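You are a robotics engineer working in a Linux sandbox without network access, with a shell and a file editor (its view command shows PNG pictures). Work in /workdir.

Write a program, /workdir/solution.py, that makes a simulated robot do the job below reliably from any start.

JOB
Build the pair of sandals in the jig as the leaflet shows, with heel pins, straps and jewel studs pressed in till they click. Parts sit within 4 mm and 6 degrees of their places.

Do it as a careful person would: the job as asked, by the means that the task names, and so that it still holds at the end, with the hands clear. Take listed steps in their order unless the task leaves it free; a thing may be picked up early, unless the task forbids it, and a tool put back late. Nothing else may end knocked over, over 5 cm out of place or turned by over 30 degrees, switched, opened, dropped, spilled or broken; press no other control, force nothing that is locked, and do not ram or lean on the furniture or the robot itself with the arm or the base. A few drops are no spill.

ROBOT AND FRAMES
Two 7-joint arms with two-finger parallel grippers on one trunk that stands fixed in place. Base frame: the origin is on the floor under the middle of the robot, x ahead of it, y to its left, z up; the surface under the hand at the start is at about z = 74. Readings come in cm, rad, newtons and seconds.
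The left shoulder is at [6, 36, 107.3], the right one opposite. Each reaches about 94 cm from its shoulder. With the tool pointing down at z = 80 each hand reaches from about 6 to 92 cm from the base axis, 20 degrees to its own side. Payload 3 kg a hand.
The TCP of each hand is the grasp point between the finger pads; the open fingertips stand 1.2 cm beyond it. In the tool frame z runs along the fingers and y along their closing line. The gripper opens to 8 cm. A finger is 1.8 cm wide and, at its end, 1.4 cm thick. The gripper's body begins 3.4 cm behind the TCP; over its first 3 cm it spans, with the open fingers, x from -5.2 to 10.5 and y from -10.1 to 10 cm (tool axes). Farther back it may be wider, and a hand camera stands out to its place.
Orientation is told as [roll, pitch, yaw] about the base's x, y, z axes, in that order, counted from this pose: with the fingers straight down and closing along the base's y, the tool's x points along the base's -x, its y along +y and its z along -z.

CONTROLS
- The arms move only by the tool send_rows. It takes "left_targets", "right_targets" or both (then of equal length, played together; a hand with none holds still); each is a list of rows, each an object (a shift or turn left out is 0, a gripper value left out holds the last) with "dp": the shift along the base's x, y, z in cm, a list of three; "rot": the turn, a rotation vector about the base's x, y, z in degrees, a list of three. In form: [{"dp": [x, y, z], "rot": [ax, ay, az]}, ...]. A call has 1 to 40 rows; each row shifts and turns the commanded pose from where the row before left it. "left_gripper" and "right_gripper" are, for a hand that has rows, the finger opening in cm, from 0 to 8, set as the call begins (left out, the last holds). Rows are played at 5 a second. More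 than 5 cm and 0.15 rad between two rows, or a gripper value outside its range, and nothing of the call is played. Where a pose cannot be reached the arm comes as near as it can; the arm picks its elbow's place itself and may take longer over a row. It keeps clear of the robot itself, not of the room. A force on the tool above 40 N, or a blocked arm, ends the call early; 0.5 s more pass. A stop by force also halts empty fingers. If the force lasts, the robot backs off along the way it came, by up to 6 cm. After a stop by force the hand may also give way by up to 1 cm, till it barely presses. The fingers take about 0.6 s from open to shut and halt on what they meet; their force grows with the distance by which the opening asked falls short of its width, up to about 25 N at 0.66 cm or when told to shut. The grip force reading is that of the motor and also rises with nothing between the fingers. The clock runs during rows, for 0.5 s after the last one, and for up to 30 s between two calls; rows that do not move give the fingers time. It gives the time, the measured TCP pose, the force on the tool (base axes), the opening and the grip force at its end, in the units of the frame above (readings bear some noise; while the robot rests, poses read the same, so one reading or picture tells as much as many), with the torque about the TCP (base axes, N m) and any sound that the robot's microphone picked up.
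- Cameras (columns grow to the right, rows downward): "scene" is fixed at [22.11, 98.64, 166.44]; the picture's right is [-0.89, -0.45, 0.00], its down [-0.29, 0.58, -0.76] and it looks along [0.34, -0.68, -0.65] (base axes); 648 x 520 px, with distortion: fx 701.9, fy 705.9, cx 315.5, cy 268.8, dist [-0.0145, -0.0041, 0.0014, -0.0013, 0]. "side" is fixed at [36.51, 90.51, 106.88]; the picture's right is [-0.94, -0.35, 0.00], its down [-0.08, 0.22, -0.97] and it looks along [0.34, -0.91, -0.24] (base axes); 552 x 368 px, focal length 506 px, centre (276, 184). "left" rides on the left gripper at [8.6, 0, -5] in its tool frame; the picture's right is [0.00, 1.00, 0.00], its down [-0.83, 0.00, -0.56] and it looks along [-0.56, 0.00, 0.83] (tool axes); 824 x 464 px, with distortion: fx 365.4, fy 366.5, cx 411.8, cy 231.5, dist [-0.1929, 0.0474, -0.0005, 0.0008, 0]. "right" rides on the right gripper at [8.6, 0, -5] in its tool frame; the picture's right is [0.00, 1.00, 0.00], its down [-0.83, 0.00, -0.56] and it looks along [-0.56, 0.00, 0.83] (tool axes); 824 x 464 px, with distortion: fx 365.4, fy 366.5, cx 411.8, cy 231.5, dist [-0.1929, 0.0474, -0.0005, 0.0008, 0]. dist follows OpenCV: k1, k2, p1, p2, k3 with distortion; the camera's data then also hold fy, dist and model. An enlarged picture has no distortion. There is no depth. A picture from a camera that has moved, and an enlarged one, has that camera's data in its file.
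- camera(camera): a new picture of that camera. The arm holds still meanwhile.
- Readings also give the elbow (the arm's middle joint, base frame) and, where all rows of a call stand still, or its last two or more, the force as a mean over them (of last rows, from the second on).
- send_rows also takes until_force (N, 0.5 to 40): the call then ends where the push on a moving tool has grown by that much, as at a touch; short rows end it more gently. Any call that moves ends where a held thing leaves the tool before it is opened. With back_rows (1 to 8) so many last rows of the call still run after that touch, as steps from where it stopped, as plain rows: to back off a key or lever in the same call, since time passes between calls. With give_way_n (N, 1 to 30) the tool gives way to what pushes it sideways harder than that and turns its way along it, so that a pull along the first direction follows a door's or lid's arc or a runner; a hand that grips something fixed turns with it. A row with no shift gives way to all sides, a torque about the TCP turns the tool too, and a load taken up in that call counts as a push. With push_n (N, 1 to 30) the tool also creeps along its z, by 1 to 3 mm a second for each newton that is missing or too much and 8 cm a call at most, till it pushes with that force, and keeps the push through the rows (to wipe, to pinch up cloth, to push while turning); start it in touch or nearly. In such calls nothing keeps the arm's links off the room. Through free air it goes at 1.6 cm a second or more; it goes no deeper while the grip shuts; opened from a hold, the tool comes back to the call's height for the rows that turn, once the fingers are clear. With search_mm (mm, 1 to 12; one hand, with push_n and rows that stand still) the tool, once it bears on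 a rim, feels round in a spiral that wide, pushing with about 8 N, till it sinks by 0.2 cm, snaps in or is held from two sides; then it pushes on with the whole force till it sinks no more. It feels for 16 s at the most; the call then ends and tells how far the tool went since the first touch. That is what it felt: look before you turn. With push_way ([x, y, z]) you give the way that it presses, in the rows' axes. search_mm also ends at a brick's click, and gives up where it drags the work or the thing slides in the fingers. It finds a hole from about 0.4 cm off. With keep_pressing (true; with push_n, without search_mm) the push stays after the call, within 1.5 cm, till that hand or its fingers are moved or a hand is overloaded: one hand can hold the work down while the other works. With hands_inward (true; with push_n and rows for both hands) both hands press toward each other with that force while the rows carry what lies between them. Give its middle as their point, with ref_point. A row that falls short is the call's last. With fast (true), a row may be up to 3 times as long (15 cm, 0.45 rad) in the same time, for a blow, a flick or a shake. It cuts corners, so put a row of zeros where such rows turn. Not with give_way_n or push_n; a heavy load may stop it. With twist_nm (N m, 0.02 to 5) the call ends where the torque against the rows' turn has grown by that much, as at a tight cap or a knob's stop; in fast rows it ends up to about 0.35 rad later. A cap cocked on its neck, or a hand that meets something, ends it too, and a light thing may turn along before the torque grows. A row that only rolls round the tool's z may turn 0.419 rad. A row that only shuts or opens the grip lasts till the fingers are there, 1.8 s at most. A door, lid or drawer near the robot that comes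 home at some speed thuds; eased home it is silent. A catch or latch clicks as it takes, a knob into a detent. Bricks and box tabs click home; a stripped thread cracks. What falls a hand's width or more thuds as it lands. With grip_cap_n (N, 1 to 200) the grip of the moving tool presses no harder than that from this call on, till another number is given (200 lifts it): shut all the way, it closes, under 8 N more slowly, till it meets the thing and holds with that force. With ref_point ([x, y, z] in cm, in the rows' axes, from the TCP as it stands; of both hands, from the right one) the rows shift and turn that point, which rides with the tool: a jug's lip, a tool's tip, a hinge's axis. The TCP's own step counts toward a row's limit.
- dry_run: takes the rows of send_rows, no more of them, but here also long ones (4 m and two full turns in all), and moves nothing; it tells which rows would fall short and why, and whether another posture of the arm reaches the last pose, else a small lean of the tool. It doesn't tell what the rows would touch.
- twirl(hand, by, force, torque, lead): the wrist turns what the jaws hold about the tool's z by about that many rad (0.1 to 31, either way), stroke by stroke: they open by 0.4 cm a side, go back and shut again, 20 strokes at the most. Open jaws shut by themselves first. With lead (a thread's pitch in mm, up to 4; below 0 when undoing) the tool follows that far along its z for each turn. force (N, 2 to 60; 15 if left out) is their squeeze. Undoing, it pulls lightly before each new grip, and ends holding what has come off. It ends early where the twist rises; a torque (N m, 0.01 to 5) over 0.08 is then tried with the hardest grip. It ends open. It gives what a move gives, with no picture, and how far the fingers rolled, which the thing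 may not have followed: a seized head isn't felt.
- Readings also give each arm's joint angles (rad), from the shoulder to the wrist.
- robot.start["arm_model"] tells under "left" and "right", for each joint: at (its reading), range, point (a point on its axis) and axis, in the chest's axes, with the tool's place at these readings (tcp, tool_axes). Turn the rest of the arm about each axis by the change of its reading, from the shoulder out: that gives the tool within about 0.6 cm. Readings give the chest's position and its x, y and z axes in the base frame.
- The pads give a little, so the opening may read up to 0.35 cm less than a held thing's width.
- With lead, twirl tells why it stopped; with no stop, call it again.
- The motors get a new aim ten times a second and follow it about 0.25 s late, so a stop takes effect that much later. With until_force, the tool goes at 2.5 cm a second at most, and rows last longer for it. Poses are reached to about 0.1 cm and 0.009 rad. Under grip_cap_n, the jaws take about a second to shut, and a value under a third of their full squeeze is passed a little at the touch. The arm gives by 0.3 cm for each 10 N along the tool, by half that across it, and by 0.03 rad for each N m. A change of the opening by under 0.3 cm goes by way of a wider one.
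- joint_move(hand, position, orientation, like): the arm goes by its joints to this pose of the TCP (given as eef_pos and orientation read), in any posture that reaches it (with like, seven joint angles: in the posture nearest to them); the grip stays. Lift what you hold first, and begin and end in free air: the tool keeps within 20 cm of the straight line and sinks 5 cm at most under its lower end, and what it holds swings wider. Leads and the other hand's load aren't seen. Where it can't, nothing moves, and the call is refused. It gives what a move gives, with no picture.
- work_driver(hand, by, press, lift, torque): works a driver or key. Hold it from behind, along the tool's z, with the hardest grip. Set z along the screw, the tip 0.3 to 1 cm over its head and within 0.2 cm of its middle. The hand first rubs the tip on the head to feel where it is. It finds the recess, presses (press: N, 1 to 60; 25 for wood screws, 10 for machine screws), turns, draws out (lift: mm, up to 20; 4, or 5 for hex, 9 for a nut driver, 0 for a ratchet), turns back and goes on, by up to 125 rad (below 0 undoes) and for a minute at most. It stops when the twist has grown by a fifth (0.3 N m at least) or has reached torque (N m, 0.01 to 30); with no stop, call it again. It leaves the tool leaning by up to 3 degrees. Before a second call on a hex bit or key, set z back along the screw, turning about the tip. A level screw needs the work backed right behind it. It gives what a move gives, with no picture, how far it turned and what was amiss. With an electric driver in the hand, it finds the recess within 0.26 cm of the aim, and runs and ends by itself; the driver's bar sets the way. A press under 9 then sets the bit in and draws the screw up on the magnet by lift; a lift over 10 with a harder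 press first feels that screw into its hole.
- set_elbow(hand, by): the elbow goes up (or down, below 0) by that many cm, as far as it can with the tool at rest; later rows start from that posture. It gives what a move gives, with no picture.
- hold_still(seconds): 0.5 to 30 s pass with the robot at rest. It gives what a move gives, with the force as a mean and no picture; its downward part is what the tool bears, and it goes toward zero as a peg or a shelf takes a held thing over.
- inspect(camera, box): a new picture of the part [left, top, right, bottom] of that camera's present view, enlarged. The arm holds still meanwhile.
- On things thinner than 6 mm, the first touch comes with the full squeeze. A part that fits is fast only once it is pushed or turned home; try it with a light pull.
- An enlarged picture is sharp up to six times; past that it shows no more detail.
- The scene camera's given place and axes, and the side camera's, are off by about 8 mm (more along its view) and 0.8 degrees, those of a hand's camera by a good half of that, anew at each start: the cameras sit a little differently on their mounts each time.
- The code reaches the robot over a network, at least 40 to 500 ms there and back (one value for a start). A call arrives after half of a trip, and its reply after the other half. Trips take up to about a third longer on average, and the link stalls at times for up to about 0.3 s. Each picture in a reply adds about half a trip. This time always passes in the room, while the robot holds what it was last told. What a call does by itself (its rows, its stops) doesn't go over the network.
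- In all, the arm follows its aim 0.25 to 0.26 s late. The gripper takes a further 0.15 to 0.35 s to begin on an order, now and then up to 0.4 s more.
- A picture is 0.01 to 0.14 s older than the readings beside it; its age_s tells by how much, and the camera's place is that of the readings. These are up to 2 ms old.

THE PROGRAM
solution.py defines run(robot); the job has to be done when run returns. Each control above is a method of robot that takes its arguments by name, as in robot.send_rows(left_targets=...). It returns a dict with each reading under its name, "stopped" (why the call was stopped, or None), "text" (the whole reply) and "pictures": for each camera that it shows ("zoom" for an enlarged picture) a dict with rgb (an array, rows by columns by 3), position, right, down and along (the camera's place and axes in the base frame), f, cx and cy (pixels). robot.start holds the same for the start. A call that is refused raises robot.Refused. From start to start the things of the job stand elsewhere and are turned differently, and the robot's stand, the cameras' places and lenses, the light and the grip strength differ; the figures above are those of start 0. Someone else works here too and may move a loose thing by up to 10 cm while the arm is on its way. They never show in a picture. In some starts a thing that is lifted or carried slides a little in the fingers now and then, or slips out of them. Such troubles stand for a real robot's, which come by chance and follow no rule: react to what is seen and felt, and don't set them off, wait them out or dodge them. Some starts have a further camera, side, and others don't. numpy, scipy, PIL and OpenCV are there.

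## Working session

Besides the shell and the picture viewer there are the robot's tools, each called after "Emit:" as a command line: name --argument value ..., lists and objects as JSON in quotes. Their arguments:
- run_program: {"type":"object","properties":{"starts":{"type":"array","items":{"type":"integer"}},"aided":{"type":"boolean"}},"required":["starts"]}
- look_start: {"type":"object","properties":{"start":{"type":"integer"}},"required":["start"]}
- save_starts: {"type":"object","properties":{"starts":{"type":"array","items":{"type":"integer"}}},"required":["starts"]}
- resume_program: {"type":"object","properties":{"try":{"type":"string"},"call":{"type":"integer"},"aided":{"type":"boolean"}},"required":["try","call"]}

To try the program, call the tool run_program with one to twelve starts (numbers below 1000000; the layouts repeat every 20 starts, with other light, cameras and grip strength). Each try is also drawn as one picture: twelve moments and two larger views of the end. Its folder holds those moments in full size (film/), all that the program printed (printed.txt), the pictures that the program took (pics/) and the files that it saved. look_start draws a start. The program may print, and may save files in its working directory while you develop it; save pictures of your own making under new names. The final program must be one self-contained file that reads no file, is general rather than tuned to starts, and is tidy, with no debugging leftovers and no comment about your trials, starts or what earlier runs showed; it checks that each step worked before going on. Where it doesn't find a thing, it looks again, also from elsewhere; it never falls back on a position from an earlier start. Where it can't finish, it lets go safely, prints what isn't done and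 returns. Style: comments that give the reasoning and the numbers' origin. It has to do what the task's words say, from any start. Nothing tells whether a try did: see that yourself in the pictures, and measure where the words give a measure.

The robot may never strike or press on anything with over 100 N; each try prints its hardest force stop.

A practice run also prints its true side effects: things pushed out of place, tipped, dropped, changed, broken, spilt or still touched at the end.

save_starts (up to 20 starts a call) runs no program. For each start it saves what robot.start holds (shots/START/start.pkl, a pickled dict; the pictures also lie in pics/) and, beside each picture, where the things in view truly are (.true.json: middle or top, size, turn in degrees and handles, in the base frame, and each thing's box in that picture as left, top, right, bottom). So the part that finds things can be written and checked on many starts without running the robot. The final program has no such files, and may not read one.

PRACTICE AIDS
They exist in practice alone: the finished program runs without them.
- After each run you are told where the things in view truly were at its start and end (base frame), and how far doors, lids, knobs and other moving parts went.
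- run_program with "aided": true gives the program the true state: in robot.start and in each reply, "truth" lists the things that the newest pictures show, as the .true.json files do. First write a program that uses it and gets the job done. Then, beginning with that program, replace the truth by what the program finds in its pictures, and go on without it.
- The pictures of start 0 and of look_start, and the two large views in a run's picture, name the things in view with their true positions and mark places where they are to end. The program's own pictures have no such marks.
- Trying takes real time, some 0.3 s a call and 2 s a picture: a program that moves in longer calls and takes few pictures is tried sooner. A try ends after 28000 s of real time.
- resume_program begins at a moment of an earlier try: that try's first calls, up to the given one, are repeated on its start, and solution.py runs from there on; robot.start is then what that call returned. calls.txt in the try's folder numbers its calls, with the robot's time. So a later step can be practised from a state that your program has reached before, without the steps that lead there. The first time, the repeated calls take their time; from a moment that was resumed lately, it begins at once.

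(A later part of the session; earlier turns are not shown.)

```bash
cd /workdir && ls -la . src tools runs && wc -l src/*.py && cat devcfg.json
```

```text
.:
total 172
drwxr-xr-x  9 agent agent   4096 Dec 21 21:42 .
drwxr-xr-x 22 root  root    4096 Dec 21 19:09 ..
-rw-r--r--  1 agent agent     46 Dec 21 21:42 devcfg.json
drwxr-xr-x  2 agent agent   4096 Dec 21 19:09 pics
drwxr-xr-x 32 agent agent   4096 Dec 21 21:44 runs
drwxr-xr-x 42 agent agent   4096 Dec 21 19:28 shots
-rw-r--r--  1 agent agent 128160 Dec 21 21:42 solution.py
drwxr-xr-x  2 agent agent   4096 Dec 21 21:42 src
drwxr-xr-x  3 agent agent   4096 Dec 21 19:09 start0
drwxr-xr-x  2 agent agent   4096 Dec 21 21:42 tools
drwxr-xr-x  2 agent agent   4096 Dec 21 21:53 view

runs:
total 128
drwxr-xr-x 32 agent agent 4096 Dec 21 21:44 .
drwxr-xr-x  9 agent agent 4096 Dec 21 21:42 ..
drwxr-xr-x  3 agent agent 4096 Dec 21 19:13 002_start1
drwxr-xr-x  4 agent agent 4096 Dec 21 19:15 003_start0
drwxr-xr-x  4 agent agent 4096 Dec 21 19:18 004_start0
drwxr-xr-x  4 agent agent 4096 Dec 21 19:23 005_start0
drwxr-xr-x  4 agent agent 4096 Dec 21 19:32 007_start0
drwxr-xr-x  4 agent agent 4096 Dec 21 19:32 007_start1
drwxr-xr-x  4 agent agent 4096 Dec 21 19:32 007_start2
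drwxr-xr-x  4 agent agent 4096 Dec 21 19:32 007_start3
drwxr-xr-x  4 agent agent 4096 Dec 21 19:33 007_start4
drwxr-xr-x  4 agent agent 4096 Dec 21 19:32 007_start5
drwxr-xr-x  4 agent agent 4096 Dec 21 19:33 007_start6
drwxr-xr-x  4 agent agent 4096 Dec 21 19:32 007_start7
drwxr-xr-x  4 agent agent 4096 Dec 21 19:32 007_start8
drwxr-xr-x  4 agent agent 4096 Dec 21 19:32 007_start9
drwxr-xr-x  4 agent agent 4096 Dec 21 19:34 008_start10
drwxr-xr-x  4 agent agent 4096 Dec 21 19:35 008_start11
drwxr-xr-x  4 agent agent 4096 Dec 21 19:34 008_start12
drwxr-xr-x  4 agent agent 4096 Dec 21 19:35 008_start13
drwxr-xr-x  4 agent agent 4096 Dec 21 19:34 008_start14
drwxr-xr-x  4 agent agent 4096 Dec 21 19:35 008_start15
drwxr-xr-x  4 agent agent 4096 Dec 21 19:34 008_start16
drwxr-xr-x  4 agent agent 4096 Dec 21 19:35 008_start17
drwxr-xr-x  4 agent agent 4096 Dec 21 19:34 008_start18
drwxr-xr-x  4 agent agent 4096 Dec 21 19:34 008_start19
drwxr-xr-x  4 agent agent 4096 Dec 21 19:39 009_start10
drwxr-xr-x  4 agent agent 4096 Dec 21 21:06 010_start22
drwxr-xr-x  4 agent agent 4096 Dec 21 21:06 010_start23
drwxr-xr-x  4 agent agent 4096 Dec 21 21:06 010_start25
drwxr-xr-x  4 agent agent 4096 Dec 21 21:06 010_start32
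drwxr-xr-x  4 agent agent 4096 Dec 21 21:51 011_start21

src:
total 140
drwxr-xr-x 2 agent agent  4096 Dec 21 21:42 .
drwxr-xr-x 9 agent agent  4096 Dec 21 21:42 ..
-rw-r--r-- 1 agent agent  7693 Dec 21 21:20 a_base.py
-rw-r--r-- 1 agent agent  8750 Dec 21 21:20 b_models.py
-rw-r--r-- 1 agent agent 19870 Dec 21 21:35 c_vision.py
-rw-r--r-- 1 agent agent 23339 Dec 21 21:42 d_search.py
-rw-r--r-- 1 agent agent 14487 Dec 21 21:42 e_arm.py
-rw-r--r-- 1 agent agent 15375 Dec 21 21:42 f_plan.py
-rw-r--r-- 1 agent agent  9556 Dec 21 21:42 g_cell.py
-rw-r--r-- 1 agent agent 12399 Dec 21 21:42 h_work.py
-rw-r--r-- 1 agent agent  7350 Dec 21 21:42 i_job.py

tools:
total 136
drwxr-xr-x 2 agent agent 4096 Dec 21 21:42 .
drwxr-xr-x 9 agent agent 4096 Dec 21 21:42 ..
-rw-r--r-- 1 agent agent 2955 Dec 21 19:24 ba.py
-rw-r--r-- 1 agent agent  249 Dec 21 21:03 build.py
-rw-r--r-- 1 agent agent 3974 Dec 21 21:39 dev.py
-rw-r--r-- 1 agent agent  391 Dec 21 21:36 ed.py
-rw-r--r-- 1 agent agent 1688 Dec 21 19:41 grid.py
-rw-r--r-- 1 agent agent 3865 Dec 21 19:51 m_big.py
-rw-r--r-- 1 agent agent 1637 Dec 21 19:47 m_small.py
-rw-r--r-- 1 agent agent 3282 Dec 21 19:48 m_small2.py
-rw-r--r-- 1 agent agent 1028 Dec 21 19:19 mont.py
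-rw-r--r-- 1 agent agent  782 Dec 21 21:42 ov.py
-rw-r--r-- 1 agent agent 4496 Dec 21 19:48 sfit.py
-rw-r--r-- 1 agent agent  644 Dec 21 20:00 t_cal.py
-rw-r--r-- 1 agent agent  263 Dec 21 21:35 t_cast.py
-rw-r--r-- 1 agent agent 1642 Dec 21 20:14 t_col.py
-rw-r--r-- 1 agent agent  883 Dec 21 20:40 t_col2.py
-rw-r--r-- 1 agent agent 1811 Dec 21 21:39 t_dbg.py
-rw-r--r-- 1 agent agent  980 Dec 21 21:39 t_det.py
-rw-r--r-- 1 agent agent 1008 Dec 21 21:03 t_ik.py
-rw-r--r-- 1 agent agent  385 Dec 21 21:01 t_leaf.py
-rw-r--r-- 1 agent agent  767 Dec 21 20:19 t_map.py
-rw-r--r-- 1 agent agent  878 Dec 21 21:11 t_one.py
-rw-r--r-- 1 agent agent 2475 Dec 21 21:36 t_plan.py
-rw-r--r-- 1 agent agent  208 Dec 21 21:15 t_prof.py
-rw-r--r-- 1 agent agent  663 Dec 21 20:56 t_sh.py
-rw-r--r-- 1 agent agent  812 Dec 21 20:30 t_show.py
-rw-r--r-- 1 agent agent  473 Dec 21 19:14 truth.py
-rw-r--r-- 1 agent agent 9339 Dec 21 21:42 x_dev.py
-rw-r--r-- 1 agent agent  777 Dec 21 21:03 x_survey.py
-rw-r--r-- 1 agent agent 3420 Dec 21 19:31 xlib.py
   200 src/a_base.py
   167 src/b_models.py
   349 src/c_vision.py
   406 src/d_search.py
   270 src/e_arm.py
   260 src/f_plan.py
   172 src/g_cell.py
   212 src/h_work.py
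   160 src/i_job.py
  2196 total
{"seats":6,"setbacks":3,"verbose":1,"fits":1}
```

```bash
cd /workdir && cat src/a_base.py src/b_models.py
```

```text
import collections
import copy
import functools
import itertools

import cv2
import numpy as np
from scipy import ndimage
from scipy.spatial import ConvexHull, cKDTree
from scipy.spatial.transform import Rotation

X, Y, Z = np.eye(3)
HANDS = ("left", "right")
SIDE = {"left": 1, "right": -1}
OTHER = {"left": "right", "right": "left"}
ROUND = 360     # the symmetry of a turned part


# ---------------------------------------------------------------- poses (4 x 4, cm)

def turn(axis, degrees):
    """Rotation matrix about an axis."""
    return Rotation.from_rotvec(unit(axis) * np.radians(degrees)).as_matrix()


def pose(position=(0, 0, 0), rotation=np.eye(3)):
    result = np.eye(4)
    result[:3, :3], result[:3, 3] = rotation, position
    return result


def inverse(a):
    return pose(-a[:3, :3].T @ a[:3, 3], a[:3, :3].T)


def apply(a, points):
    return np.asarray(points) @ a[:3, :3].T + a[:3, 3]


def shifted(a, by):
    return pose(a[:3, 3] + by, a[:3, :3])


def twisted(a, twist, about):
    """The pose shifted by twist[:3] and turned by the rotation vector twist[3:] about a point."""
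    rotation = Rotation.from_rotvec(twist[3:]).as_matrix()
    return pose(about + twist[:3] - rotation @ about, rotation) @ a


def unit(v):
    v = np.asarray(v, float)
    return v / np.maximum(np.linalg.norm(v, axis=-1, keepdims=True), 1e-12)


def dots(a, b):
    return np.einsum("...i,...i", a, b)


def turn_between(a, b):
    """Rotation vector (rad, outer axes) that takes pose a's axes to pose b's."""
    return Rotation.from_matrix(b[:3, :3] @ a[:3, :3].T).as_rotvec()


def angle(a, b):
    """Degrees between two directions."""
    return np.degrees(np.arccos(np.clip(dots(unit(a), unit(b)), -1, 1)))


def align(a, b):
    """The smallest rotation that takes direction a to direction b."""
    axis = np.cross(a, b)
    if np.linalg.norm(axis) < 1e-9:
        axis = np.cross(a, X if abs(unit(a)[0]) < 0.9 else Y)
    return turn(axis, angle(a, b))


def blend(a, b, share):
    """The pose that lies this share of the straight way from a to b."""
    rotation = Rotation.from_rotvec(turn_between(a, b) * share).as_matrix()
    return pose(a[:3, 3] + (b[:3, 3] - a[:3, 3]) * share, rotation @ a[:3, :3])


# ---------------------------------------------------------------- shapes
# A solid is a stack of rings, an array (rings, corners, 3), closed at both ends.

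def ring(outline, z):
    return np.c_[outline, np.full(len(outline), z)]


def circle(x, y, radius, corners=14):
    a = np.arange(corners) * 2 * np.pi / corners
    return np.c_[x + radius * np.cos(a), y + radius * np.sin(a)]


def rectangle(x0, x1, y0, y1):
    return np.array([[x0, y0], [x1, y0], [x1, y1], [x0, y1]], float)


def box(x0, x1, y0, y1, z0, z1):
    return np.array([ring(rectangle(x0, x1, y0, y1), z) for z in (z0, z1)])


def lathe(x, y, profile, corners=14):
    """A round solid from (radius, z) pairs."""
    return np.array([ring(circle(x, y, r, corners), z) for r, z in profile])


def slab(stations, thickness):
    """A bent plate from rows of x, right edge's y, left edge's y and the underside's z."""
    return np.array([[[x, y0, z], [x, y1, z], [x, y1, z + thickness], [x, y0, z + thickness]]
                     for x, y0, y1, z in stations])


def mirrored(solids):
    return [s * [1, -1, 1] for s in solids]


def triangles_of(solid):
    """Corner numbers of a solid's triangles, wound so that their normals point outward."""
    count, k = solid.shape[:2]
    faces = [(0, j + 1, j) for j in range(1, k - 1)]
    faces += [tuple((count - 1) * k + np.array([0, j, j + 1])) for j in range(1, k - 1)]
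    for i, j in itertools.product(range(count - 1), range(k)):
        a, b = i * k + j, i * k + (j + 1) % k
        faces += [(a, b, b + k), (a, b + k, a + k)]
    faces = np.array(faces)
    volume = np.linalg.det(solid.reshape(-1, 3)[faces]).sum()
    return faces if volume > 0 else faces[:, ::-1]


def mesh(solids):
    return np.concatenate([s.reshape(-1, 3)[triangles_of(s)] for s in solids])


def scatter(triangles, spacing):
    """Points spread over triangles by a low-discrepancy sequence, and the triangle that each lies on."""
    a, b, c = triangles.transpose(1, 0, 2)
    areas = np.cumsum(np.linalg.norm(np.cross(b - a, c - a), axis=1) / 2)
    which = np.searchsorted(areas, np.arange(spacing ** 2 / 2, areas[-1], spacing ** 2))
    uv = np.outer(np.arange(len(which)), [0.754878, 0.569840]) % 1
    uv = np.where(uv.sum(axis=1, keepdims=True) > 1, 1 - uv, uv)
    return a[which] + (b - a)[which] * uv[:, :1] + (c - a)[which] * uv[:, 1:], which


class Shape:
    """A rigid thing: triangles, sample points along its edges, and sample points on its skin.

    marks are closed lines drawn on a face (rims of holes and slots), each with that face's normal.
    colours names one colour for each solid. symmetry counts the turns about z that look alike.
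    """

    def __init__(self, solids, marks=(), colours=(), step=0.2, symmetry=1, polished=False):
        self.solids, self.colours, self.symmetry, self.polished = solids, colours, symmetry, polished
        self.paint = tuple(sorted(set(colours)))
        corners, faces, owner = [], [], []
        for number, solid in enumerate(solids):
            own = triangles_of(solid)
            faces += list(own + len(corners))
            owner += [number] * len(own)
            corners += list(solid.reshape(-1, 3))
        self.triangles = np.array(corners)[np.array(faces)]
        a, b, c = self.triangles.transpose(1, 0, 2)
        normals = unit(np.cross(b - a, c - a))
        self.centre = (np.min(corners, axis=0) + np.max(corners, axis=0)) / 2
        self.radius = np.linalg.norm(corners - self.centre, axis=1).max()
        self.hull = np.array(corners)[ConvexHull(corners).vertices]

        sides = {}
        for face, normal in zip(faces, normals):
            for i in range(3):
                sides.setdefault(tuple(sorted((face[i], face[i - 1]))), []).append(normal)
        edges = [(*ends, *n) for ends, n in sides.items() if n[0] @ n[1] < 0.9995]
        for line, normal in marks:
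            first, k = len(corners), len(line)
            edges += [(first + i, first + (i + 1) % k, normal, normal) for i in range(k)]
            corners += list(line)
        self.corners = np.array(corners)
        ends = np.array([e[:2] for e in edges])
        lengths = np.linalg.norm(np.diff(self.corners[ends], axis=1)[:, 0], axis=1)
        counts = np.maximum(1, np.round(lengths / step)).astype(int)
        which = np.repeat(np.arange(len(edges)), counts)
        self.ends, self.share = ends[which], np.concatenate([(np.arange(n) + 0.5) / n for n in counts])
        start, run = self.corners[self.ends[:, 0]], np.diff(self.corners[self.ends], axis=1)[:, 0]
        self.edge = start + run * self.share[:, None]
        self.tangent = unit(run)
        self.length = (lengths / counts)[which]
        self.normal1, self.normal2 = (np.array([e[i] for e in edges], float)[which] for i in (2, 3))
        agree = dots(self.normal1, self.normal2)
        self.mark = agree > 0.9999
        self.sharp = (agree < 0.55) | self.mark             # a crease of over 57 degrees, or a mark

        self.skin, which = scatter(self.triangles, 1.5 * step)
        self.skin_normal, self.skin_solid = normals[which], np.array(owner)[which]
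        self.middle = self.skin.mean(axis=0)
        self.points = np.vstack([self.skin, self.edge[self.sharp][::2], self.hull])

    def cloud(self):
        """Points close enough together to leave no gap in a map of 0.1 cm cells."""
        return np.vstack([scatter(self.triangles, 0.1)[0], self.edge, self.hull])


# ---------------------------------------------------------------- colours
# Mean and spread of log(red / green), log(green / blue) and log brightness, sampled from pictures
# of the kit after scaling each picture so that the wood has the mean given here.

COLOURS = {
    "green": ((-0.26, 0.19, 4.6), (0.04, 0.03, 0.3)),
    "jig": ((-0.115, 0.13, 4.75), (0.03, 0.025, 0.25)),
    "wood": ((0.21, 0.42, 4.7), (0.04, 0.055, 0.35)),
    "black": ((0.06, 0.07, 3.8), (0.05, 0.045, 0.27)),
    "beige": ((0.16, 0.23, 5.05), (0.028, 0.035, 0.2)),
    "grey": ((0.055, 0.11, 4.78), (0.05, 0.055, 0.33)),
    "brown": ((0.37, 0.31, 4.15), (0.06, 0.05, 0.3)),
    "blue": ((-0.48, -0.42, 4.45), (0.18, 0.18, 0.35)),
    "gold": ((0.05, 0.65, 4.15), (0.15, 0.16, 0.4)),
}


# ---------------------------------------------------------------- the kit
# All sizes were measured in enlarged pictures of the kit, to about 0.02 cm. Each part's frame has x
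# toward the toe and z up, and its origin on the face that it sits on: on the pin's axis for the
# heel stack, between the tabs for a strap.

def pegs(z, height):
    return [lathe(x, 0, [(0.3, z), (0.3, z + height - 0.37), (0.09, z + height)], 10) for x in (-1.2, 1.2)]


def holes(z, radius=0.34):
    """The rims of the pin's hole and the pegs' holes, on the underside and at this height."""
    return [(ring(circle(x, 0, r), height), normal) for x, r in ((0, 0.29), (-1.2, radius), (1.2, radius))
            for height, normal in ((z, Z), (0, -Z))]


def heel_outline(length, width):
    half = np.array([[-2.3, 0.29], [-2.16, 0.87], [-1.64, 1.42], [-0.88, 1.73], [0, 1.8], [0.88, 1.73], [1.7, 1.36]])
    return np.r_[half * [1, -1], half[::-1]] * [length, width]


# The left sole: x, inner edge, outer edge, underside. The footbed is 0.05 cm narrower on each side.
SOLE = np.array([
    [-2.8, -0.58, 0.58, 0], [-2.5, -1.3, 1.3, 0], [-1.8, -2.09, 2.09, 0], [-0.6, -2.7, 2.7, 0],
    [1.0, -2.77, 2.77, 0], [2.4, -2.79, 2.8, 0], [3.6, -2.6, 2.85, -0.28], [6.2, -1.92, 3.09, -1.93],
    [9.0, -2.84, 3.56, -3.68], [10.5, -3.5, 3.76, -4], [12.0, -3.9, 3.9, -4], [13.85, -3.89, 3.89, -4],
    [15.95, -3.59, 3.59, -4], [17.75, -3.3, 2.45, -4], [19.0, -3.06, 1.0, -4], [19.65, -2.76, -0.15, -4],
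    [19.8, -2.36, -0.85, -4]])
SLOTS = {"tall strap": (11.9, 3.15), "low strap": (15.9, 2.8)}
# Half of each strap's outer face as (y, z), from the foot of a leg to the crown.
ARCH = {"tall strap": np.array([[3.28, 0], [3.47, 1.5], [3.06, 2.9], [2.2, 4.06], [1.04, 4.6]]),
        "low strap": np.array([[2.93, 0], [3.08, 0.92], [2.73, 1.84], [1.93, 2.58], [0.93, 2.88]])}
BAND = {"tall strap": 2.4, "low strap": 1.8}


def arch_height(x):
    return np.interp(x, SOLE[:, 0], SOLE[:, 3])


def plate(side, thickness, inset, marks, colour):
    stations = SOLE + [0, inset, -inset, 0]
    if side < 0:
        stations = stations[:, [0, 2, 1, 3]] * [1, -1, -1, 1]
    slots = [(ring(rectangle(x - 0.75, x + 0.75, s * y - 0.19, s * y + 0.19), thickness - 4), Z)
             for x, y in SLOTS.values() for s in (1, -1)]
    return Shape([slab(stations, thickness)], marks + slots, [colour], step=0.3)


def sole(side):
    x = np.array([-2.15, 2.4, 3.6, 6.2, 8.55])
    groove = np.c_[x, np.full(5, -0.9), arch_height(x) + 0.6]
    return plate(side, 0.6, 0, [(np.r_[groove, groove[::-1] * [1, -1, 1]], Z)] + holes(0.4), "black")


def strap(name):
    outer = np.r_[ARCH[name], ARCH[name][::-1] * [-1, 1]]
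    n = unit(np.diff(outer, axis=0))[:, ::-1] * [-1, 1]
    inner = outer + 0.25 * np.r_[n[:1], (n[1:] + n[:-1]) / (1 + dots(n[1:], n[:-1]))[:, None], n[-1:]]
    w, y = BAND[name] / 2, SLOTS[name][1]
    band = np.array([[[-w, *a], [w, *a], [w, *b], [-w, *b]] for a, b in zip(outer, inner)])
    tab = np.array([ring(rectangle(-a, a, y - b, y + b), z)
                    for a, b, z in ((0.55, 0.04, -0.92), (0.69, 0.125, -0.62), (0.69, 0.125, 0))])
    marks = [(ring(circle(0, 0, 0.27), 4.6), Z)] if name == "tall strap" else []
    return Shape([band, tab] + mirrored([tab]), marks, ["grey", "black", "black"], symmetry=2)


SHAPES = {
    "heel tip": Shape([np.array([ring(heel_outline(1, 1), z) for z in (0, 0.6)])] + pegs(0.6, 1.2),
                      holes(0.6)[:2], ["black"] * 3, step=0.15),
    "heel": Shape([np.array([ring(heel_outline(1, 1), 0), ring(heel_outline(1.055, 1.09), 1.7),
                             ring(heel_outline(1.18, 1.42), 3.4)])] + pegs(3.4, 1.03),
                  [hole for i, hole in enumerate(holes(3.4)) if i not in (2, 4)], ["grey", "black", "black"]),
    "left sole": sole(1),
    "right sole": sole(-1),
    "shank": Shape([slab([(x, -0.75, 0.75, arch_height(x)) for x in (-1.95, 2.4, 3.6, 6.2, 8.35)], 0.16)],
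                   holes(0.16, 0.35), ["grey"], polished=True),
    "left footbed": plate(1, 0.5, 0.05, holes(0.5), "beige"),
    "right footbed": plate(-1, 0.5, 0.05, holes(0.5), "beige"),
    "pin": Shape([lathe(0, 0, [(1.7, 0), (1.66, 0.32), (1.46, 0.42)], 20),
                  lathe(0, 0, [(0.04, -4.73), (0.25, -4.3), (0.25, 0)], 10)],
                 colours=["brown", "grey"], step=0.15, symmetry=ROUND),
    "tall strap": strap("tall strap"),
    "low strap": strap("low strap"),
    "stud": Shape([lathe(0, 0, [(0.99, 0), (1.0, 0.52), (0.88, 0.64)], 20),
                   lathe(0, 0, [(0.8, 0.64), (0.47, 1.03)], 10),
                   lathe(0, 0, [(0.15, -0.58), (0.22, -0.4), (0.22, 0)], 8)],
                  colours=["gold", "blue", "gold"], step=0.12, symmetry=ROUND),
}
KIT = [name for name in SHAPES for _ in range(1 if name.split()[0] in HANDS else 2)]


# ---------------------------------------------------------------- the bench
# The jig and the two racks that are fixed beside it. The origin is on the table, midway between the
# two heel nests; x runs toward the toes.

JIG_TOP = 0.8
NEST = 5.0      # y of the left nest


def bench_solids():
    top = JIG_TOP
    rails = [box(-2.72, -2.39, NEST - 0.98, NEST + 0.98, top, top + 0.3),
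             box(1.83, 2.16, NEST - 1.18, NEST + 1.18, top, top + 0.3)]
    rails += [box(-0.75, 0.75, y - 0.16, y + 0.16, top, top + 0.3) for y in (NEST - 2.06, NEST + 2.06)]
    stops = [lathe(x, y, [(0.3, top), (0.3, top + 0.62), (0.12, top + 0.88)], 8)
             for x, y in ((13, 9.3), (13, 0.7), (20.2, 3.5))]
    bolts = [lathe(x, 9.2, [(0.45, top), (0.45, top + 0.18)], 6) for x in (-2.6, 20)]
    boards = [box(-2.8, 19.97, 11.5, 37.8, 0, 0.4), box(20.03, 22.4, 11.5, 34.5, 0, 0.4),
              box(22.44, 31.68, 1.2, 34.5, 0, 0.4)]
    rests = [box(-2.4, 1.8, 12.5, 37.1, 0.4, 5), box(13.2, 17.2, 12.5, 31.5, 0.4, 1), box(7.2, 8.2, 34.6, 37, 0.4, 2.4)]
    holders = [box(20.4, 22, 32.8, 34.4, 0.4, 2), box(23.1, 25.7, 22.8, 30.8, 0.4, 1.6),
               box(28.5, 31.1, 22.8, 30.8, 0.4, 1.6), box(26.2, 28.2, 17.4, 19.4, 0.4, 5.4)]
    return [solids + mirrored(solids) for solids in (rails + stops + bolts, boards, rests, holders)]


STEEL, BOARDS, RESTS, HOLDERS = bench_solids()
JIG, WOOD = [box(-3.55, 20.95, -10.16, 10.16, 0, JIG_TOP)], BOARDS + RESTS + HOLDERS
BENCH = Shape(JIG + STEEL + WOOD, colours=["wood"], step=0.4)
# The jig's lettering and the holders' tops with their holes: edges there aren't a part's.
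MARKINGS = [ring(rectangle(12, 14, side * 2.2, side * 7.8), JIG_TOP) for side in (1, -1)] + [solid[1] for solid in HOLDERS]


def leaflet(y0, y1):
    """A leaflet on its stand: 29 cm high, leaning back by 30 degrees."""
    return np.array([ring(rectangle(x, 52, y0, y1), z) for x, z in ((31.5, 0), (48.2, 29))])


# What stands round the racks and has to be left alone: the wall, the leaflets, the holders and the wooden sole
# of another kit on the left, and a heap of cloth on the right.
CLUTTER = [box(51.5, 56, -110, 90, 0, 60), leaflet(49, 90), leaflet(-110, -69),
           box(1, 10.5, 43, 48, 0, 4.7), box(0.5, 11, 48, 58, 0, 6.4), box(15, 24, 46.8, 72, 0, 2),
           box(11, 22, -51, -46.3, 0, 4.5), box(8, 34, -85, -51, 0, 12)]


# ---------------------------------------------------------------- the hand (tool frame)

TOOL_DOWN = np.diag([-1.0, 1, -1])
CAMERA = pose((8.6, 0, -5), np.c_[Y, unit([-0.8265, 0, -0.5629]), unit([-0.5629, 0, 0.8265])])
FINGERTIP = 1.25


def finger_solids(opening):
    """Each finger as its pad, the plate behind the pad, and the slanting shaft."""
    profile = ((0.88, -0.5), (0.88, 0.98), (0.55, FINGERTIP))
    pad, backing = (np.array([ring(rectangle(-w, w, a, b), z) for w, z in profile]) for a, b in ((0, 0.9), (0.9, 1.4)))
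    shaft = np.array([ring(rectangle(-w, w, a, b), z) for w, a, b, z in (
        (1.1, 1.1, 2.6, -3.4), (1.1, 1.71, 2.55, -2.4), (0.88, 0.82, 1.51, -0.5))])
    one = [s + [0, opening / 2, 0] for s in (pad, backing, shaft)]
    return one + mirrored(one)
```

```bash
cd /workdir && cat src/c_vision.py
```

```text
# ---------------------------------------------------------------- pictures

def colour_tables():
    """For each colour its chance, 0 to 255, over a grid of 64 x 64 x 64 tints."""
    tints = np.indices((64, 64, 64), np.float32).reshape(3, -1).T * TINT_STEP + TINT_LOW
    odds = {name: np.exp(-0.5 * (((tints - mean) / spread) ** 2).sum(axis=1)) / np.prod(spread)
            for name, (mean, spread) in COLOURS.items()}
    total = sum(odds.values()) + 2      # the 2 is a floor for colours of no class
    return {name: np.uint8(255 * value / total) for name, value in odds.items()}


TINT_LOW, TINT_STEP = np.float32([-0.7, -0.5, 2.6]), np.float32([0.021, 0.024, 0.05])
CHANCES = colour_tables()


class View:
    """A pinhole picture and where it was taken from."""

    def __init__(self, picture, hand=None, mount=np.eye(4), cast=np.zeros(3)):
        self.hand, self.cast = hand, cast
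        self.f, self.cx, self.cy = picture["f"], picture["cx"], picture["cy"]
        self.rgb = picture["rgb"]
        self.valid = np.ones(self.rgb.shape[:2], np.uint8)
        if "dist" in picture:
            self.straighten(picture)
        u, _, vt = np.linalg.svd(np.array([picture["right"], picture["down"], picture["along"]]).T)
        self.told = pose(picture["position"], u @ vt)
        self.pose = self.told @ mount
        self.screens = np.zeros((0, 3, 3))      # triangles, in the camera's frame, that block its sight
        self.levels, self.coats, self.votes = {}, {}, None

    def straighten(self, picture):
        """Takes the lens's distortion out; the picture grows so as to keep its corners."""
        height, width = self.rgb.shape[:2]
        size = (int(width * 1.25), int(height * 1.2))
        old = np.array([[self.f, 0, self.cx], [0, picture["fy"], self.cy], [0, 0, 1]])
        self.cx, self.cy = size[0] / 2, size[1] / 2
        new = np.array([[self.f, 0, self.cx], [0, self.f, self.cy], [0, 0, 1]])
        maps = cv2.initUndistortRectifyMap(old, np.array(picture["dist"]), None, new, size, cv2.CV_32FC1)
        self.rgb = cv2.remap(self.rgb, *maps, cv2.INTER_CUBIC, borderMode=cv2.BORDER_REPLICATE)
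        self.valid = cv2.erode(cv2.remap(self.valid, *maps, cv2.INTER_NEAREST), np.ones((5, 5)))

    def seen_from(self, frame):
        """The same picture with its pose told in another frame, such as a hand's."""
        other = copy.copy(self)
        other.pose = inverse(frame) @ self.pose
        return other

    def local(self, points):
        return (points - self.pose[:3, 3]) @ self.pose[:3, :3]

    def pixels(self, local):
        return local[..., :2] / np.maximum(local[..., 2:], 0.5) * self.f + [self.cx, self.cy]

    def project(self, points):
        return self.pixels(self.local(points))

    def rays(self, pixels):
        pixels = np.asarray(pixels, float)
        flat = (pixels - [self.cx, self.cy]) / self.f
        return unit(np.concatenate([flat, np.ones_like(flat[..., :1])], axis=-1) @ self.pose[:3, :3].T)

    def look_up(self, image, pixels, outside=0):
        """Values of a one-channel image of this picture's size at these pixels."""
        column, row = np.rint(pixels[..., 0]).astype(int), np.rint(pixels[..., 1]).astype(int)
        inside = (column >= 0) & (column < image.shape[1]) & (row >= 0) & (row < image.shape[0])
        return np.where(inside, image[row * inside, column * inside], outside)

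    def shows(self, points):
        local = self.local(np.asarray(points))
        return (local[..., 2] > 2) & (self.look_up(self.valid, self.pixels(local)) > 0)

    def tints(self):
        """Each pixel's two colour ratios and brightness, with the camera's cast taken out."""
        r, g, b = np.log(cv2.GaussianBlur(self.rgb, (0, 0), 0.8) + np.float32(8)).transpose(2, 0, 1)
        return np.stack([r - g, g - b, (r + g + b) / 3], axis=-1) - np.float32(self.cast)

    def off_colour(self):
        """By how much the wood and the green table differ from their usual tints."""
        some = self.tints()[::4, ::4][self.valid[::4, ::4] > 0]
        off = np.vstack([some - COLOURS[name][0] for name in ("wood", "green")] + [np.zeros(3)])
        return np.median(off[(np.abs(off[:, :2]) < 0.12).all(axis=1)], axis=0)

    def coat(self, paint):
        """For each pixel the chance, 0 to 255, that it has one of these colours."""
        if not self.coats:
            bins = np.clip((self.tints() - TINT_LOW) / TINT_STEP + 0.5, 0, 63).astype(np.int32) @ np.int32([4096, 64, 1])
            self.coats.update({(name,): table[bins] for name, table in CHANCES.items()})
        if paint not in self.coats:
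            self.coats[paint] = sum(self.coats[name, ] for name in paint)
        return self.coats[paint]

    def steps(self, scale, within):
        """For each pixel, 0 to 1, whether a sharp step in colour lies near. scale is in pixels to a cm."""
        blur = max(0.6, 0.04 * scale)
        colours = np.log(cv2.GaussianBlur(self.rgb, (0, 0), blur) + np.float32(20))
        slope = np.hypot(cv2.Sobel(colours, -1, 1, 0), cv2.Sobel(colours, -1, 0, 1)).max(axis=2) * blur
        size = int(within * scale / 2) * 2 + 1
        return cv2.dilate(np.clip(slope / 0.25 - 0.5, 0, 1), np.ones((size, size)))

    def cover(self, groups, margin):
        """The pixels in or near the convex outline of one of these groups of points."""
        mask = np.zeros_like(self.valid)
        for points in groups:
            outline = cv2.convexHull(np.rint(self.project(points)).astype(np.int32))
            if self.local(points)[:, 2].min() > 0.5:
                cv2.polylines(cv2.fillConvexPoly(mask, outline, 1), [outline], True, 1, margin)
        return mask > 0

    def profiles(self, pixels, step):
        """Log colour at these pixels, smoothed to suit samples that lie step pixels apart.

        The logarithm gives an edge on a black part about the weight of one on a white part.
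        """
        level = int(np.clip(np.floor(np.log2(max(step, 1)) + 0.3), 0, 4))
        if level not in self.levels:
            image = self.rgb
            for _ in range(level):
                image = cv2.pyrDown(image)
            self.levels[level] = image if level else cv2.GaussianBlur(image, (0, 0), 0.6)
        colours = cv2.remap(self.levels[level], np.float32(pixels / 2 ** level), None, cv2.INTER_LINEAR,
                            borderMode=cv2.BORDER_REPLICATE)
        return np.log(colours + np.float32(20))

    def depths(self, triangles):
        """Depth of the nearest of these triangles and the screens, for every third pixel."""
        nearness = np.full(self.valid[::3, ::3].shape, 1e-3, np.float32)
        corners = np.concatenate([self.local(triangles), self.screens])
        rows, columns = np.indices(nearness.shape, np.float32) * 3
        for triangle in corners[(corners[..., 2].max(axis=1) > 1) & (np.linalg.det(corners) < -1e-6)]:
            outline = []        # what lies more than 1 cm before the camera
            for a, b in zip(triangle, np.roll(triangle, -1, axis=0)):
                outline += [a] * bool(a[2] > 1)
                if (a[2] > 1) != (b[2] > 1):
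                    outline.append(a + (b - a) * (1 - a[2]) / (b[2] - a[2]))
            spots = np.rint(self.pixels(np.array(outline)) / 3).astype(np.int32)
            low, high = np.maximum(spots.min(axis=0), 0), np.maximum(spots.max(axis=0) + 1, 0)
            window = np.s_[low[1]:high[1], low[0]:high[0]]
            if nearness[window].size:
                inside = cv2.fillConvexPoly(np.zeros(nearness[window].shape, np.uint8), spots - low, 1)
                a, b, c = np.linalg.solve(triangle, np.ones(3))
                plane = (a * (columns[window] - self.cx) + b * (rows[window] - self.cy)) / self.f + c
                nearness[window] = np.maximum(nearness[window], np.minimum(plane, 1 / max(triangle[:, 2].min(), 1)) * inside)
        return 1 / nearness

    def hides(self, points, triangles):
        """Which of the points lie behind one of the triangles or of this view's screens."""
        local = self.local(points)
        corners = np.concatenate([self.local(triangles), self.screens])
        corners = corners[(corners[..., 2].max(axis=1) > 1) & (np.linalg.det(corners) < -1e-9)]
        flat, spots = corners[..., :2] / np.maximum(corners[..., 2:], 1e-3), local[:, :2] / local[:, 2:]
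        low, high = flat.min(axis=1), flat.max(axis=1)
        near = (high > spots.min(axis=0)).all(axis=1) & (low < spots.max(axis=0)).all(axis=1)
        corners, low, high = corners[near], low[near], high[near]
        i, j = np.nonzero((spots[:, :1] > low[:, 0]) & (spots[:, :1] < high[:, 0])
                          & (spots[:, 1:] > low[:, 1]) & (spots[:, 1:] < high[:, 1]))
        # The point as a mix of the three corners: all shares positive and over 1 in sum is behind.
        shares = np.einsum("nk,nkc->nc", local[i], np.linalg.inv(corners)[j])
        behind = (shares.min(axis=1) > 0) & (shares.sum(axis=1) > 1 + 0.05 / local[i, 2])
        return np.bincount(i[behind], minlength=len(points)) > 0


class Edges:
    """The edge samples of a shape that one view should show, and where it does show them."""

    def __init__(self, view, shape, at, blockers=(), most=320):
        self.view, self.shape = view, shape
        sight = apply(inverse(at), view.pose[:3, 3]) - shape.edge
        front1, front2 = dots(sight, shape.normal1) > 0, dots(sight, shape.normal2) > 0
        wanted = (front1 != front2) | (front1 & shape.sharp)
        wanted &= np.abs(dots(unit(sight), shape.tangent)) < 0.93
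        index = np.nonzero(wanted & view.shows(apply(at, shape.edge)))[0]
        self.wanted = shape.length[wanted].sum()
        if len(index):
            lift = np.where(shape.mark[index], 0.25, 0.03)      # a hole's rim may lie down in a groove
            proud = shape.edge[index] + lift[:, None] * unit(shape.normal1[index] + shape.normal2[index])
            index = index[~view.hides(apply(at, proud), np.concatenate([apply(at, shape.triangles), *blockers]))]
        self.seen = shape.length[index].sum()
        self.index = index[::max(1, int(np.ceil(len(index) / most)))]
        self.contour = (front1 != front2)[self.index]
        self.outline = self.contour | shape.mark[self.index]
        # Across a contour, the way out of the shape lies between its two faces' normals.
        self.outward = (shape.normal1 + shape.normal2)[self.index]

    def search(self, at, reach):
        """Looks up to reach cm to both sides of each sample for the step in colour that is its edge."""
        view, steps = self.view, 8
        local = view.local(apply(at, self.shape.edge[self.index]))
        tangent = self.shape.tangent[self.index] @ at[:3, :3].T @ view.pose[:3, :3]
        pixels = view.pixels(local)
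        along = unit(view.pixels(local + 0.01 * tangent) - pixels)
        across = along[:, ::-1] * [1, -1]
        outward = view.pixels(local + 0.01 * self.outward @ at[:3, :3].T @ view.pose[:3, :3]) - pixels
        across *= np.where(dots(across, outward) < 0, -1, 1)[:, None]
        self.scale = view.f / np.median(local[:, 2])            # pixels to a cm
        step = max(0.8, reach * self.scale / steps)
        offsets = np.arange(-steps - 2, steps + 3) * step
        beside = min(1.5 * step + 1, 0.12 * self.scale)
        line = pixels[:, None] + offsets[:, None] * across[:, None]
        colours = sum(view.profiles(line + way * beside * along[:, None], step) for way in (-1, 0, 1)) / 3
        slope = np.sqrt((colours[:, 2:] - colours[:, :-2]) ** 2 @ np.ones(3))
        before, middle, after = slope[:, :-2], slope[:, 1:-1], slope[:, 2:]
        peak = (middle >= before) & (middle > after) & (middle > 0.035)
        nearness = np.exp(-0.5 * (np.arange(-steps, steps + 1) / (0.6 * steps)) ** 2)
        fitting = np.ones(middle.shape)
        if self.shape.paint and reach > 0.12:
            # In a wide search, favour a step that has the shape's own colour on its inner side only.
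            gap = max(step, 2.0)
            inner, outer = (view.look_up(view.coat(self.shape.paint), pixels[:, None] + (
                offsets[2:-2, None] + way * gap) * across[:, None]) / 255 for way in (-1, 1))
            fitting = np.where(self.contour[:, None], 0.25 + 0.75 * np.maximum(inner - outer, 0), 0.5)
        best = np.argmax(peak * np.minimum(middle, 0.6) ** 0.7 * nearness * fitting, axis=1)
        rows = np.arange(len(best))
        self.fitting = fitting[rows, best]
        b, m, a = before[rows, best], middle[rows, best], after[rows, best]
        offset = (best - steps + 0.5 * (b - a) / np.minimum(b - 2 * m + a, -1e-6) * peak[rows, best]) * step
        self.strength = m * peak[rows, best]
        # Each find is kept as the plane through the camera and the edge, in the camera's frame.
        found = (pixels + offset[:, None] * across - [view.cx, view.cy]) / view.f
        self.planes = unit(np.cross(np.c_[found, np.ones(len(found))], np.c_[along, np.zeros(len(found))]))

    def errors(self, at):
        """Sample points, the normals of their planes, and their distances from these planes."""
        points = apply(at, self.shape.edge[self.index])
        normals = self.planes @ self.view.pose[:3, :3].T
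        return points, normals, dots(points - self.view.pose[:3, 3], normals)

    def weights(self, errors, reach, ease=1):
        """Weak steps count less, and so do finds that disagree with the rest (Cauchy weights).

        A crease inside the outline is trusted only in a narrow search: in a wide one it is drawn to
        the stronger outline beside it. Neighbouring samples err alike, so a view counts as 40 at most.
        """
        spread = max(0.22 * reach, 0.6 / self.scale)
        trust = np.minimum(self.strength / 0.15, 1) * np.where(self.outline, 1, 0.15 if reach > 0.12 else 0.6)
        trust = trust * self.fitting * min(1, 40 / len(errors))
        return trust / (1 + (errors / spread / ease) ** 2) ** 2 / (spread + 0.01) ** 2

    def found(self, at):
        """The share of the outline that the picture shows within 0.04 cm, or 1.2 pixels."""
        close = np.abs(self.errors(at)[2]) < max(0.04, 1.2 / self.scale)
        return np.average(close * np.minimum(self.strength / 0.1, 1), weights=np.where(self.outline, 1, 0.2))


def twist_between(a, b, about):
    """The twist about a point that takes pose a to pose b."""
    return np.r_[apply(b @ inverse(a), about) - about, turn_between(a, b)]


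def slack(shift, degrees, axes=np.eye(3)):
    """Inverse covariance of a pose that is known to within so many cm and degrees, in these axes."""
    both = np.kron(np.eye(2), axes)
    return both @ np.diag(1 / np.r_[np.ones(3) * shift, np.radians(np.ones(3) * degrees)] ** 2) @ both.T


def fit(shape, at, views, reaches, known=slack(1.5, 20), blockers=(), about=None):
    """Moves a shape till its edges lie on those in the views, with ever narrower searches.

    Returns the pose, the share of its visible outline that was found, and the share that was visible.
    """
    start, finds = at, []
    about = apply(at, shape.centre) if about is None else about
    for number, reach in enumerate(reaches):
        if number % 2 == 0:
            finds = [Edges(view, shape, at, blockers) for view in views]
            finds = [e for e in finds if len(e.index) > 8]
        for edges in finds:
            edges.search(at, reach)
        for ease in (4, 2, 1.3, 1):
            normal, pull = known.copy(), known @ twist_between(start, at, about)
            for edges in finds:
                points, planes, errors = edges.errors(at)
                slopes = np.c_[planes, np.cross(points - about, planes)]
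                weighted = slopes * edges.weights(errors, reach, ease)[:, None]
                normal += weighted.T @ slopes
                pull += weighted.T @ errors
            at = twisted(at, -np.linalg.solve(normal, pull), about)
    if not finds:
        return start, 0.0, 0.0
    seen = [e.seen for e in finds]
    return at, np.average([e.found(at) for e in finds], weights=seen), max(e.seen / e.wanted for e in finds)


# ---------------------------------------------------------------- the bench and the cameras' mounts

def find_bench(views, table):
    """Rough pose of the bench: the place and turn at which its plan best matches wood and green."""
    cell = 0.5
    x, y = np.meshgrid(np.arange(15, 115, cell), np.arange(-80, 80, cell), indexing="ij")
    ground = np.stack([x, y, np.full_like(x, table + 0.4)], axis=-1)
    votes = np.zeros(x.shape, np.float32)
    for view in views:
        r, g, b = np.log(cv2.blur(view.rgb, (3, 3)) + np.float32(10)).transpose(2, 0, 1)
        wooden = ((r > g + 0.06) & (g > b + 0.22)).astype(np.float32) - (g > r + 0.1)
        votes += view.look_up(wooden, view.project(ground)) * view.shows(ground)
    size, centre = 200, np.array([14.0, 0])
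    plan = np.zeros((size, size), np.float32)
    for solid, value in [(box(-8, 32, -40, 40, 0, 1), -1)] + [(s, 1) for s in WOOD]:
        corners = (solid[0, :, :2] - centre) / cell + size / 2
        cv2.fillPoly(plan, [np.rint(corners[:, ::-1]).astype(np.int32)], value)
    best = (-np.inf, None)
    for degrees in np.arange(-40, 41, 2.0):
        turned = cv2.warpAffine(plan, cv2.getRotationMatrix2D((size / 2, size / 2), degrees, 1), (size, size))
        match = cv2.filter2D(np.clip(votes, -1, 1), -1, turned, borderType=cv2.BORDER_CONSTANT)
        spot = np.unravel_index(match.argmax(), match.shape)
        if match[spot] > best[0]:
            rotation = turn(Z, degrees)
            best = (match[spot], pose([x[spot], y[spot], table] - rotation[:, :2] @ centre, rotation))
    return best[1], best[0] / np.abs(plan).sum()


def calibrate(views, bench, mount, reaches, blockers=()):
    """The bench's pose in one arm's readings, and how that arm's camera really sits on its mount.

    The bench gives the camera's aim; the open fingers, which are close by, give its place on the hand.
    """
    fingers = Shape(finger_solids(8), step=0.1)
    start, about = bench, apply(bench, BENCH.centre)
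    known = np.zeros((12, 12))
    known[:6, :6], known[6:, 6:] = slack((2, 2, 0.5), (0.3, 0.3, 3)), slack(0.6, 0.6)
    for reach in reaches:
        finds = []
        for view in views:
            tool = view.told @ inverse(CAMERA)
            view.pose = view.told @ mount
            view.screens = np.zeros((0, 3, 3))
            finds.append((Edges(view, fingers, tool), tool, min(reach, 0.6)))
            view.screens = view.local(apply(tool, fingers.triangles))
            finds.append((Edges(view, BENCH, bench, [apply(bench, b) for b in blockers], 500), None, reach))
        finds = [f for f in finds if len(f[0].index) > 8]
        for edges, tool, width in finds:
            edges.search(bench if tool is None else tool, width)
        for ease in (4, 2, 1.3, 1):
            off = np.r_[twist_between(start, bench, about), mount[:3, 3], turn_between(np.eye(4), mount)]
            normal, pull = known.copy(), known @ off
            for edges, tool, width in finds:
                points, planes, errors = edges.errors(bench if tool is None else tool)
                slopes = np.c_[np.c_[planes, np.cross(points - about, planes)] * (tool is None),
                               -edges.planes, -np.cross(edges.view.local(points), edges.planes)]
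                weighted = slopes * edges.weights(errors, width, ease)[:, None] * (4 if tool is None else 0.3)
                normal += weighted.T @ slopes
                pull += weighted.T @ errors
            step = -np.linalg.solve(normal, pull)
            bench, mount = twisted(bench, step[:6], about), mount @ twisted(np.eye(4), step[6:], np.zeros(3))
            for view in views:
                view.pose = view.told @ mount
    return bench, mount, np.mean([edges.found(bench) for edges, tool, _ in finds if tool is None])
```

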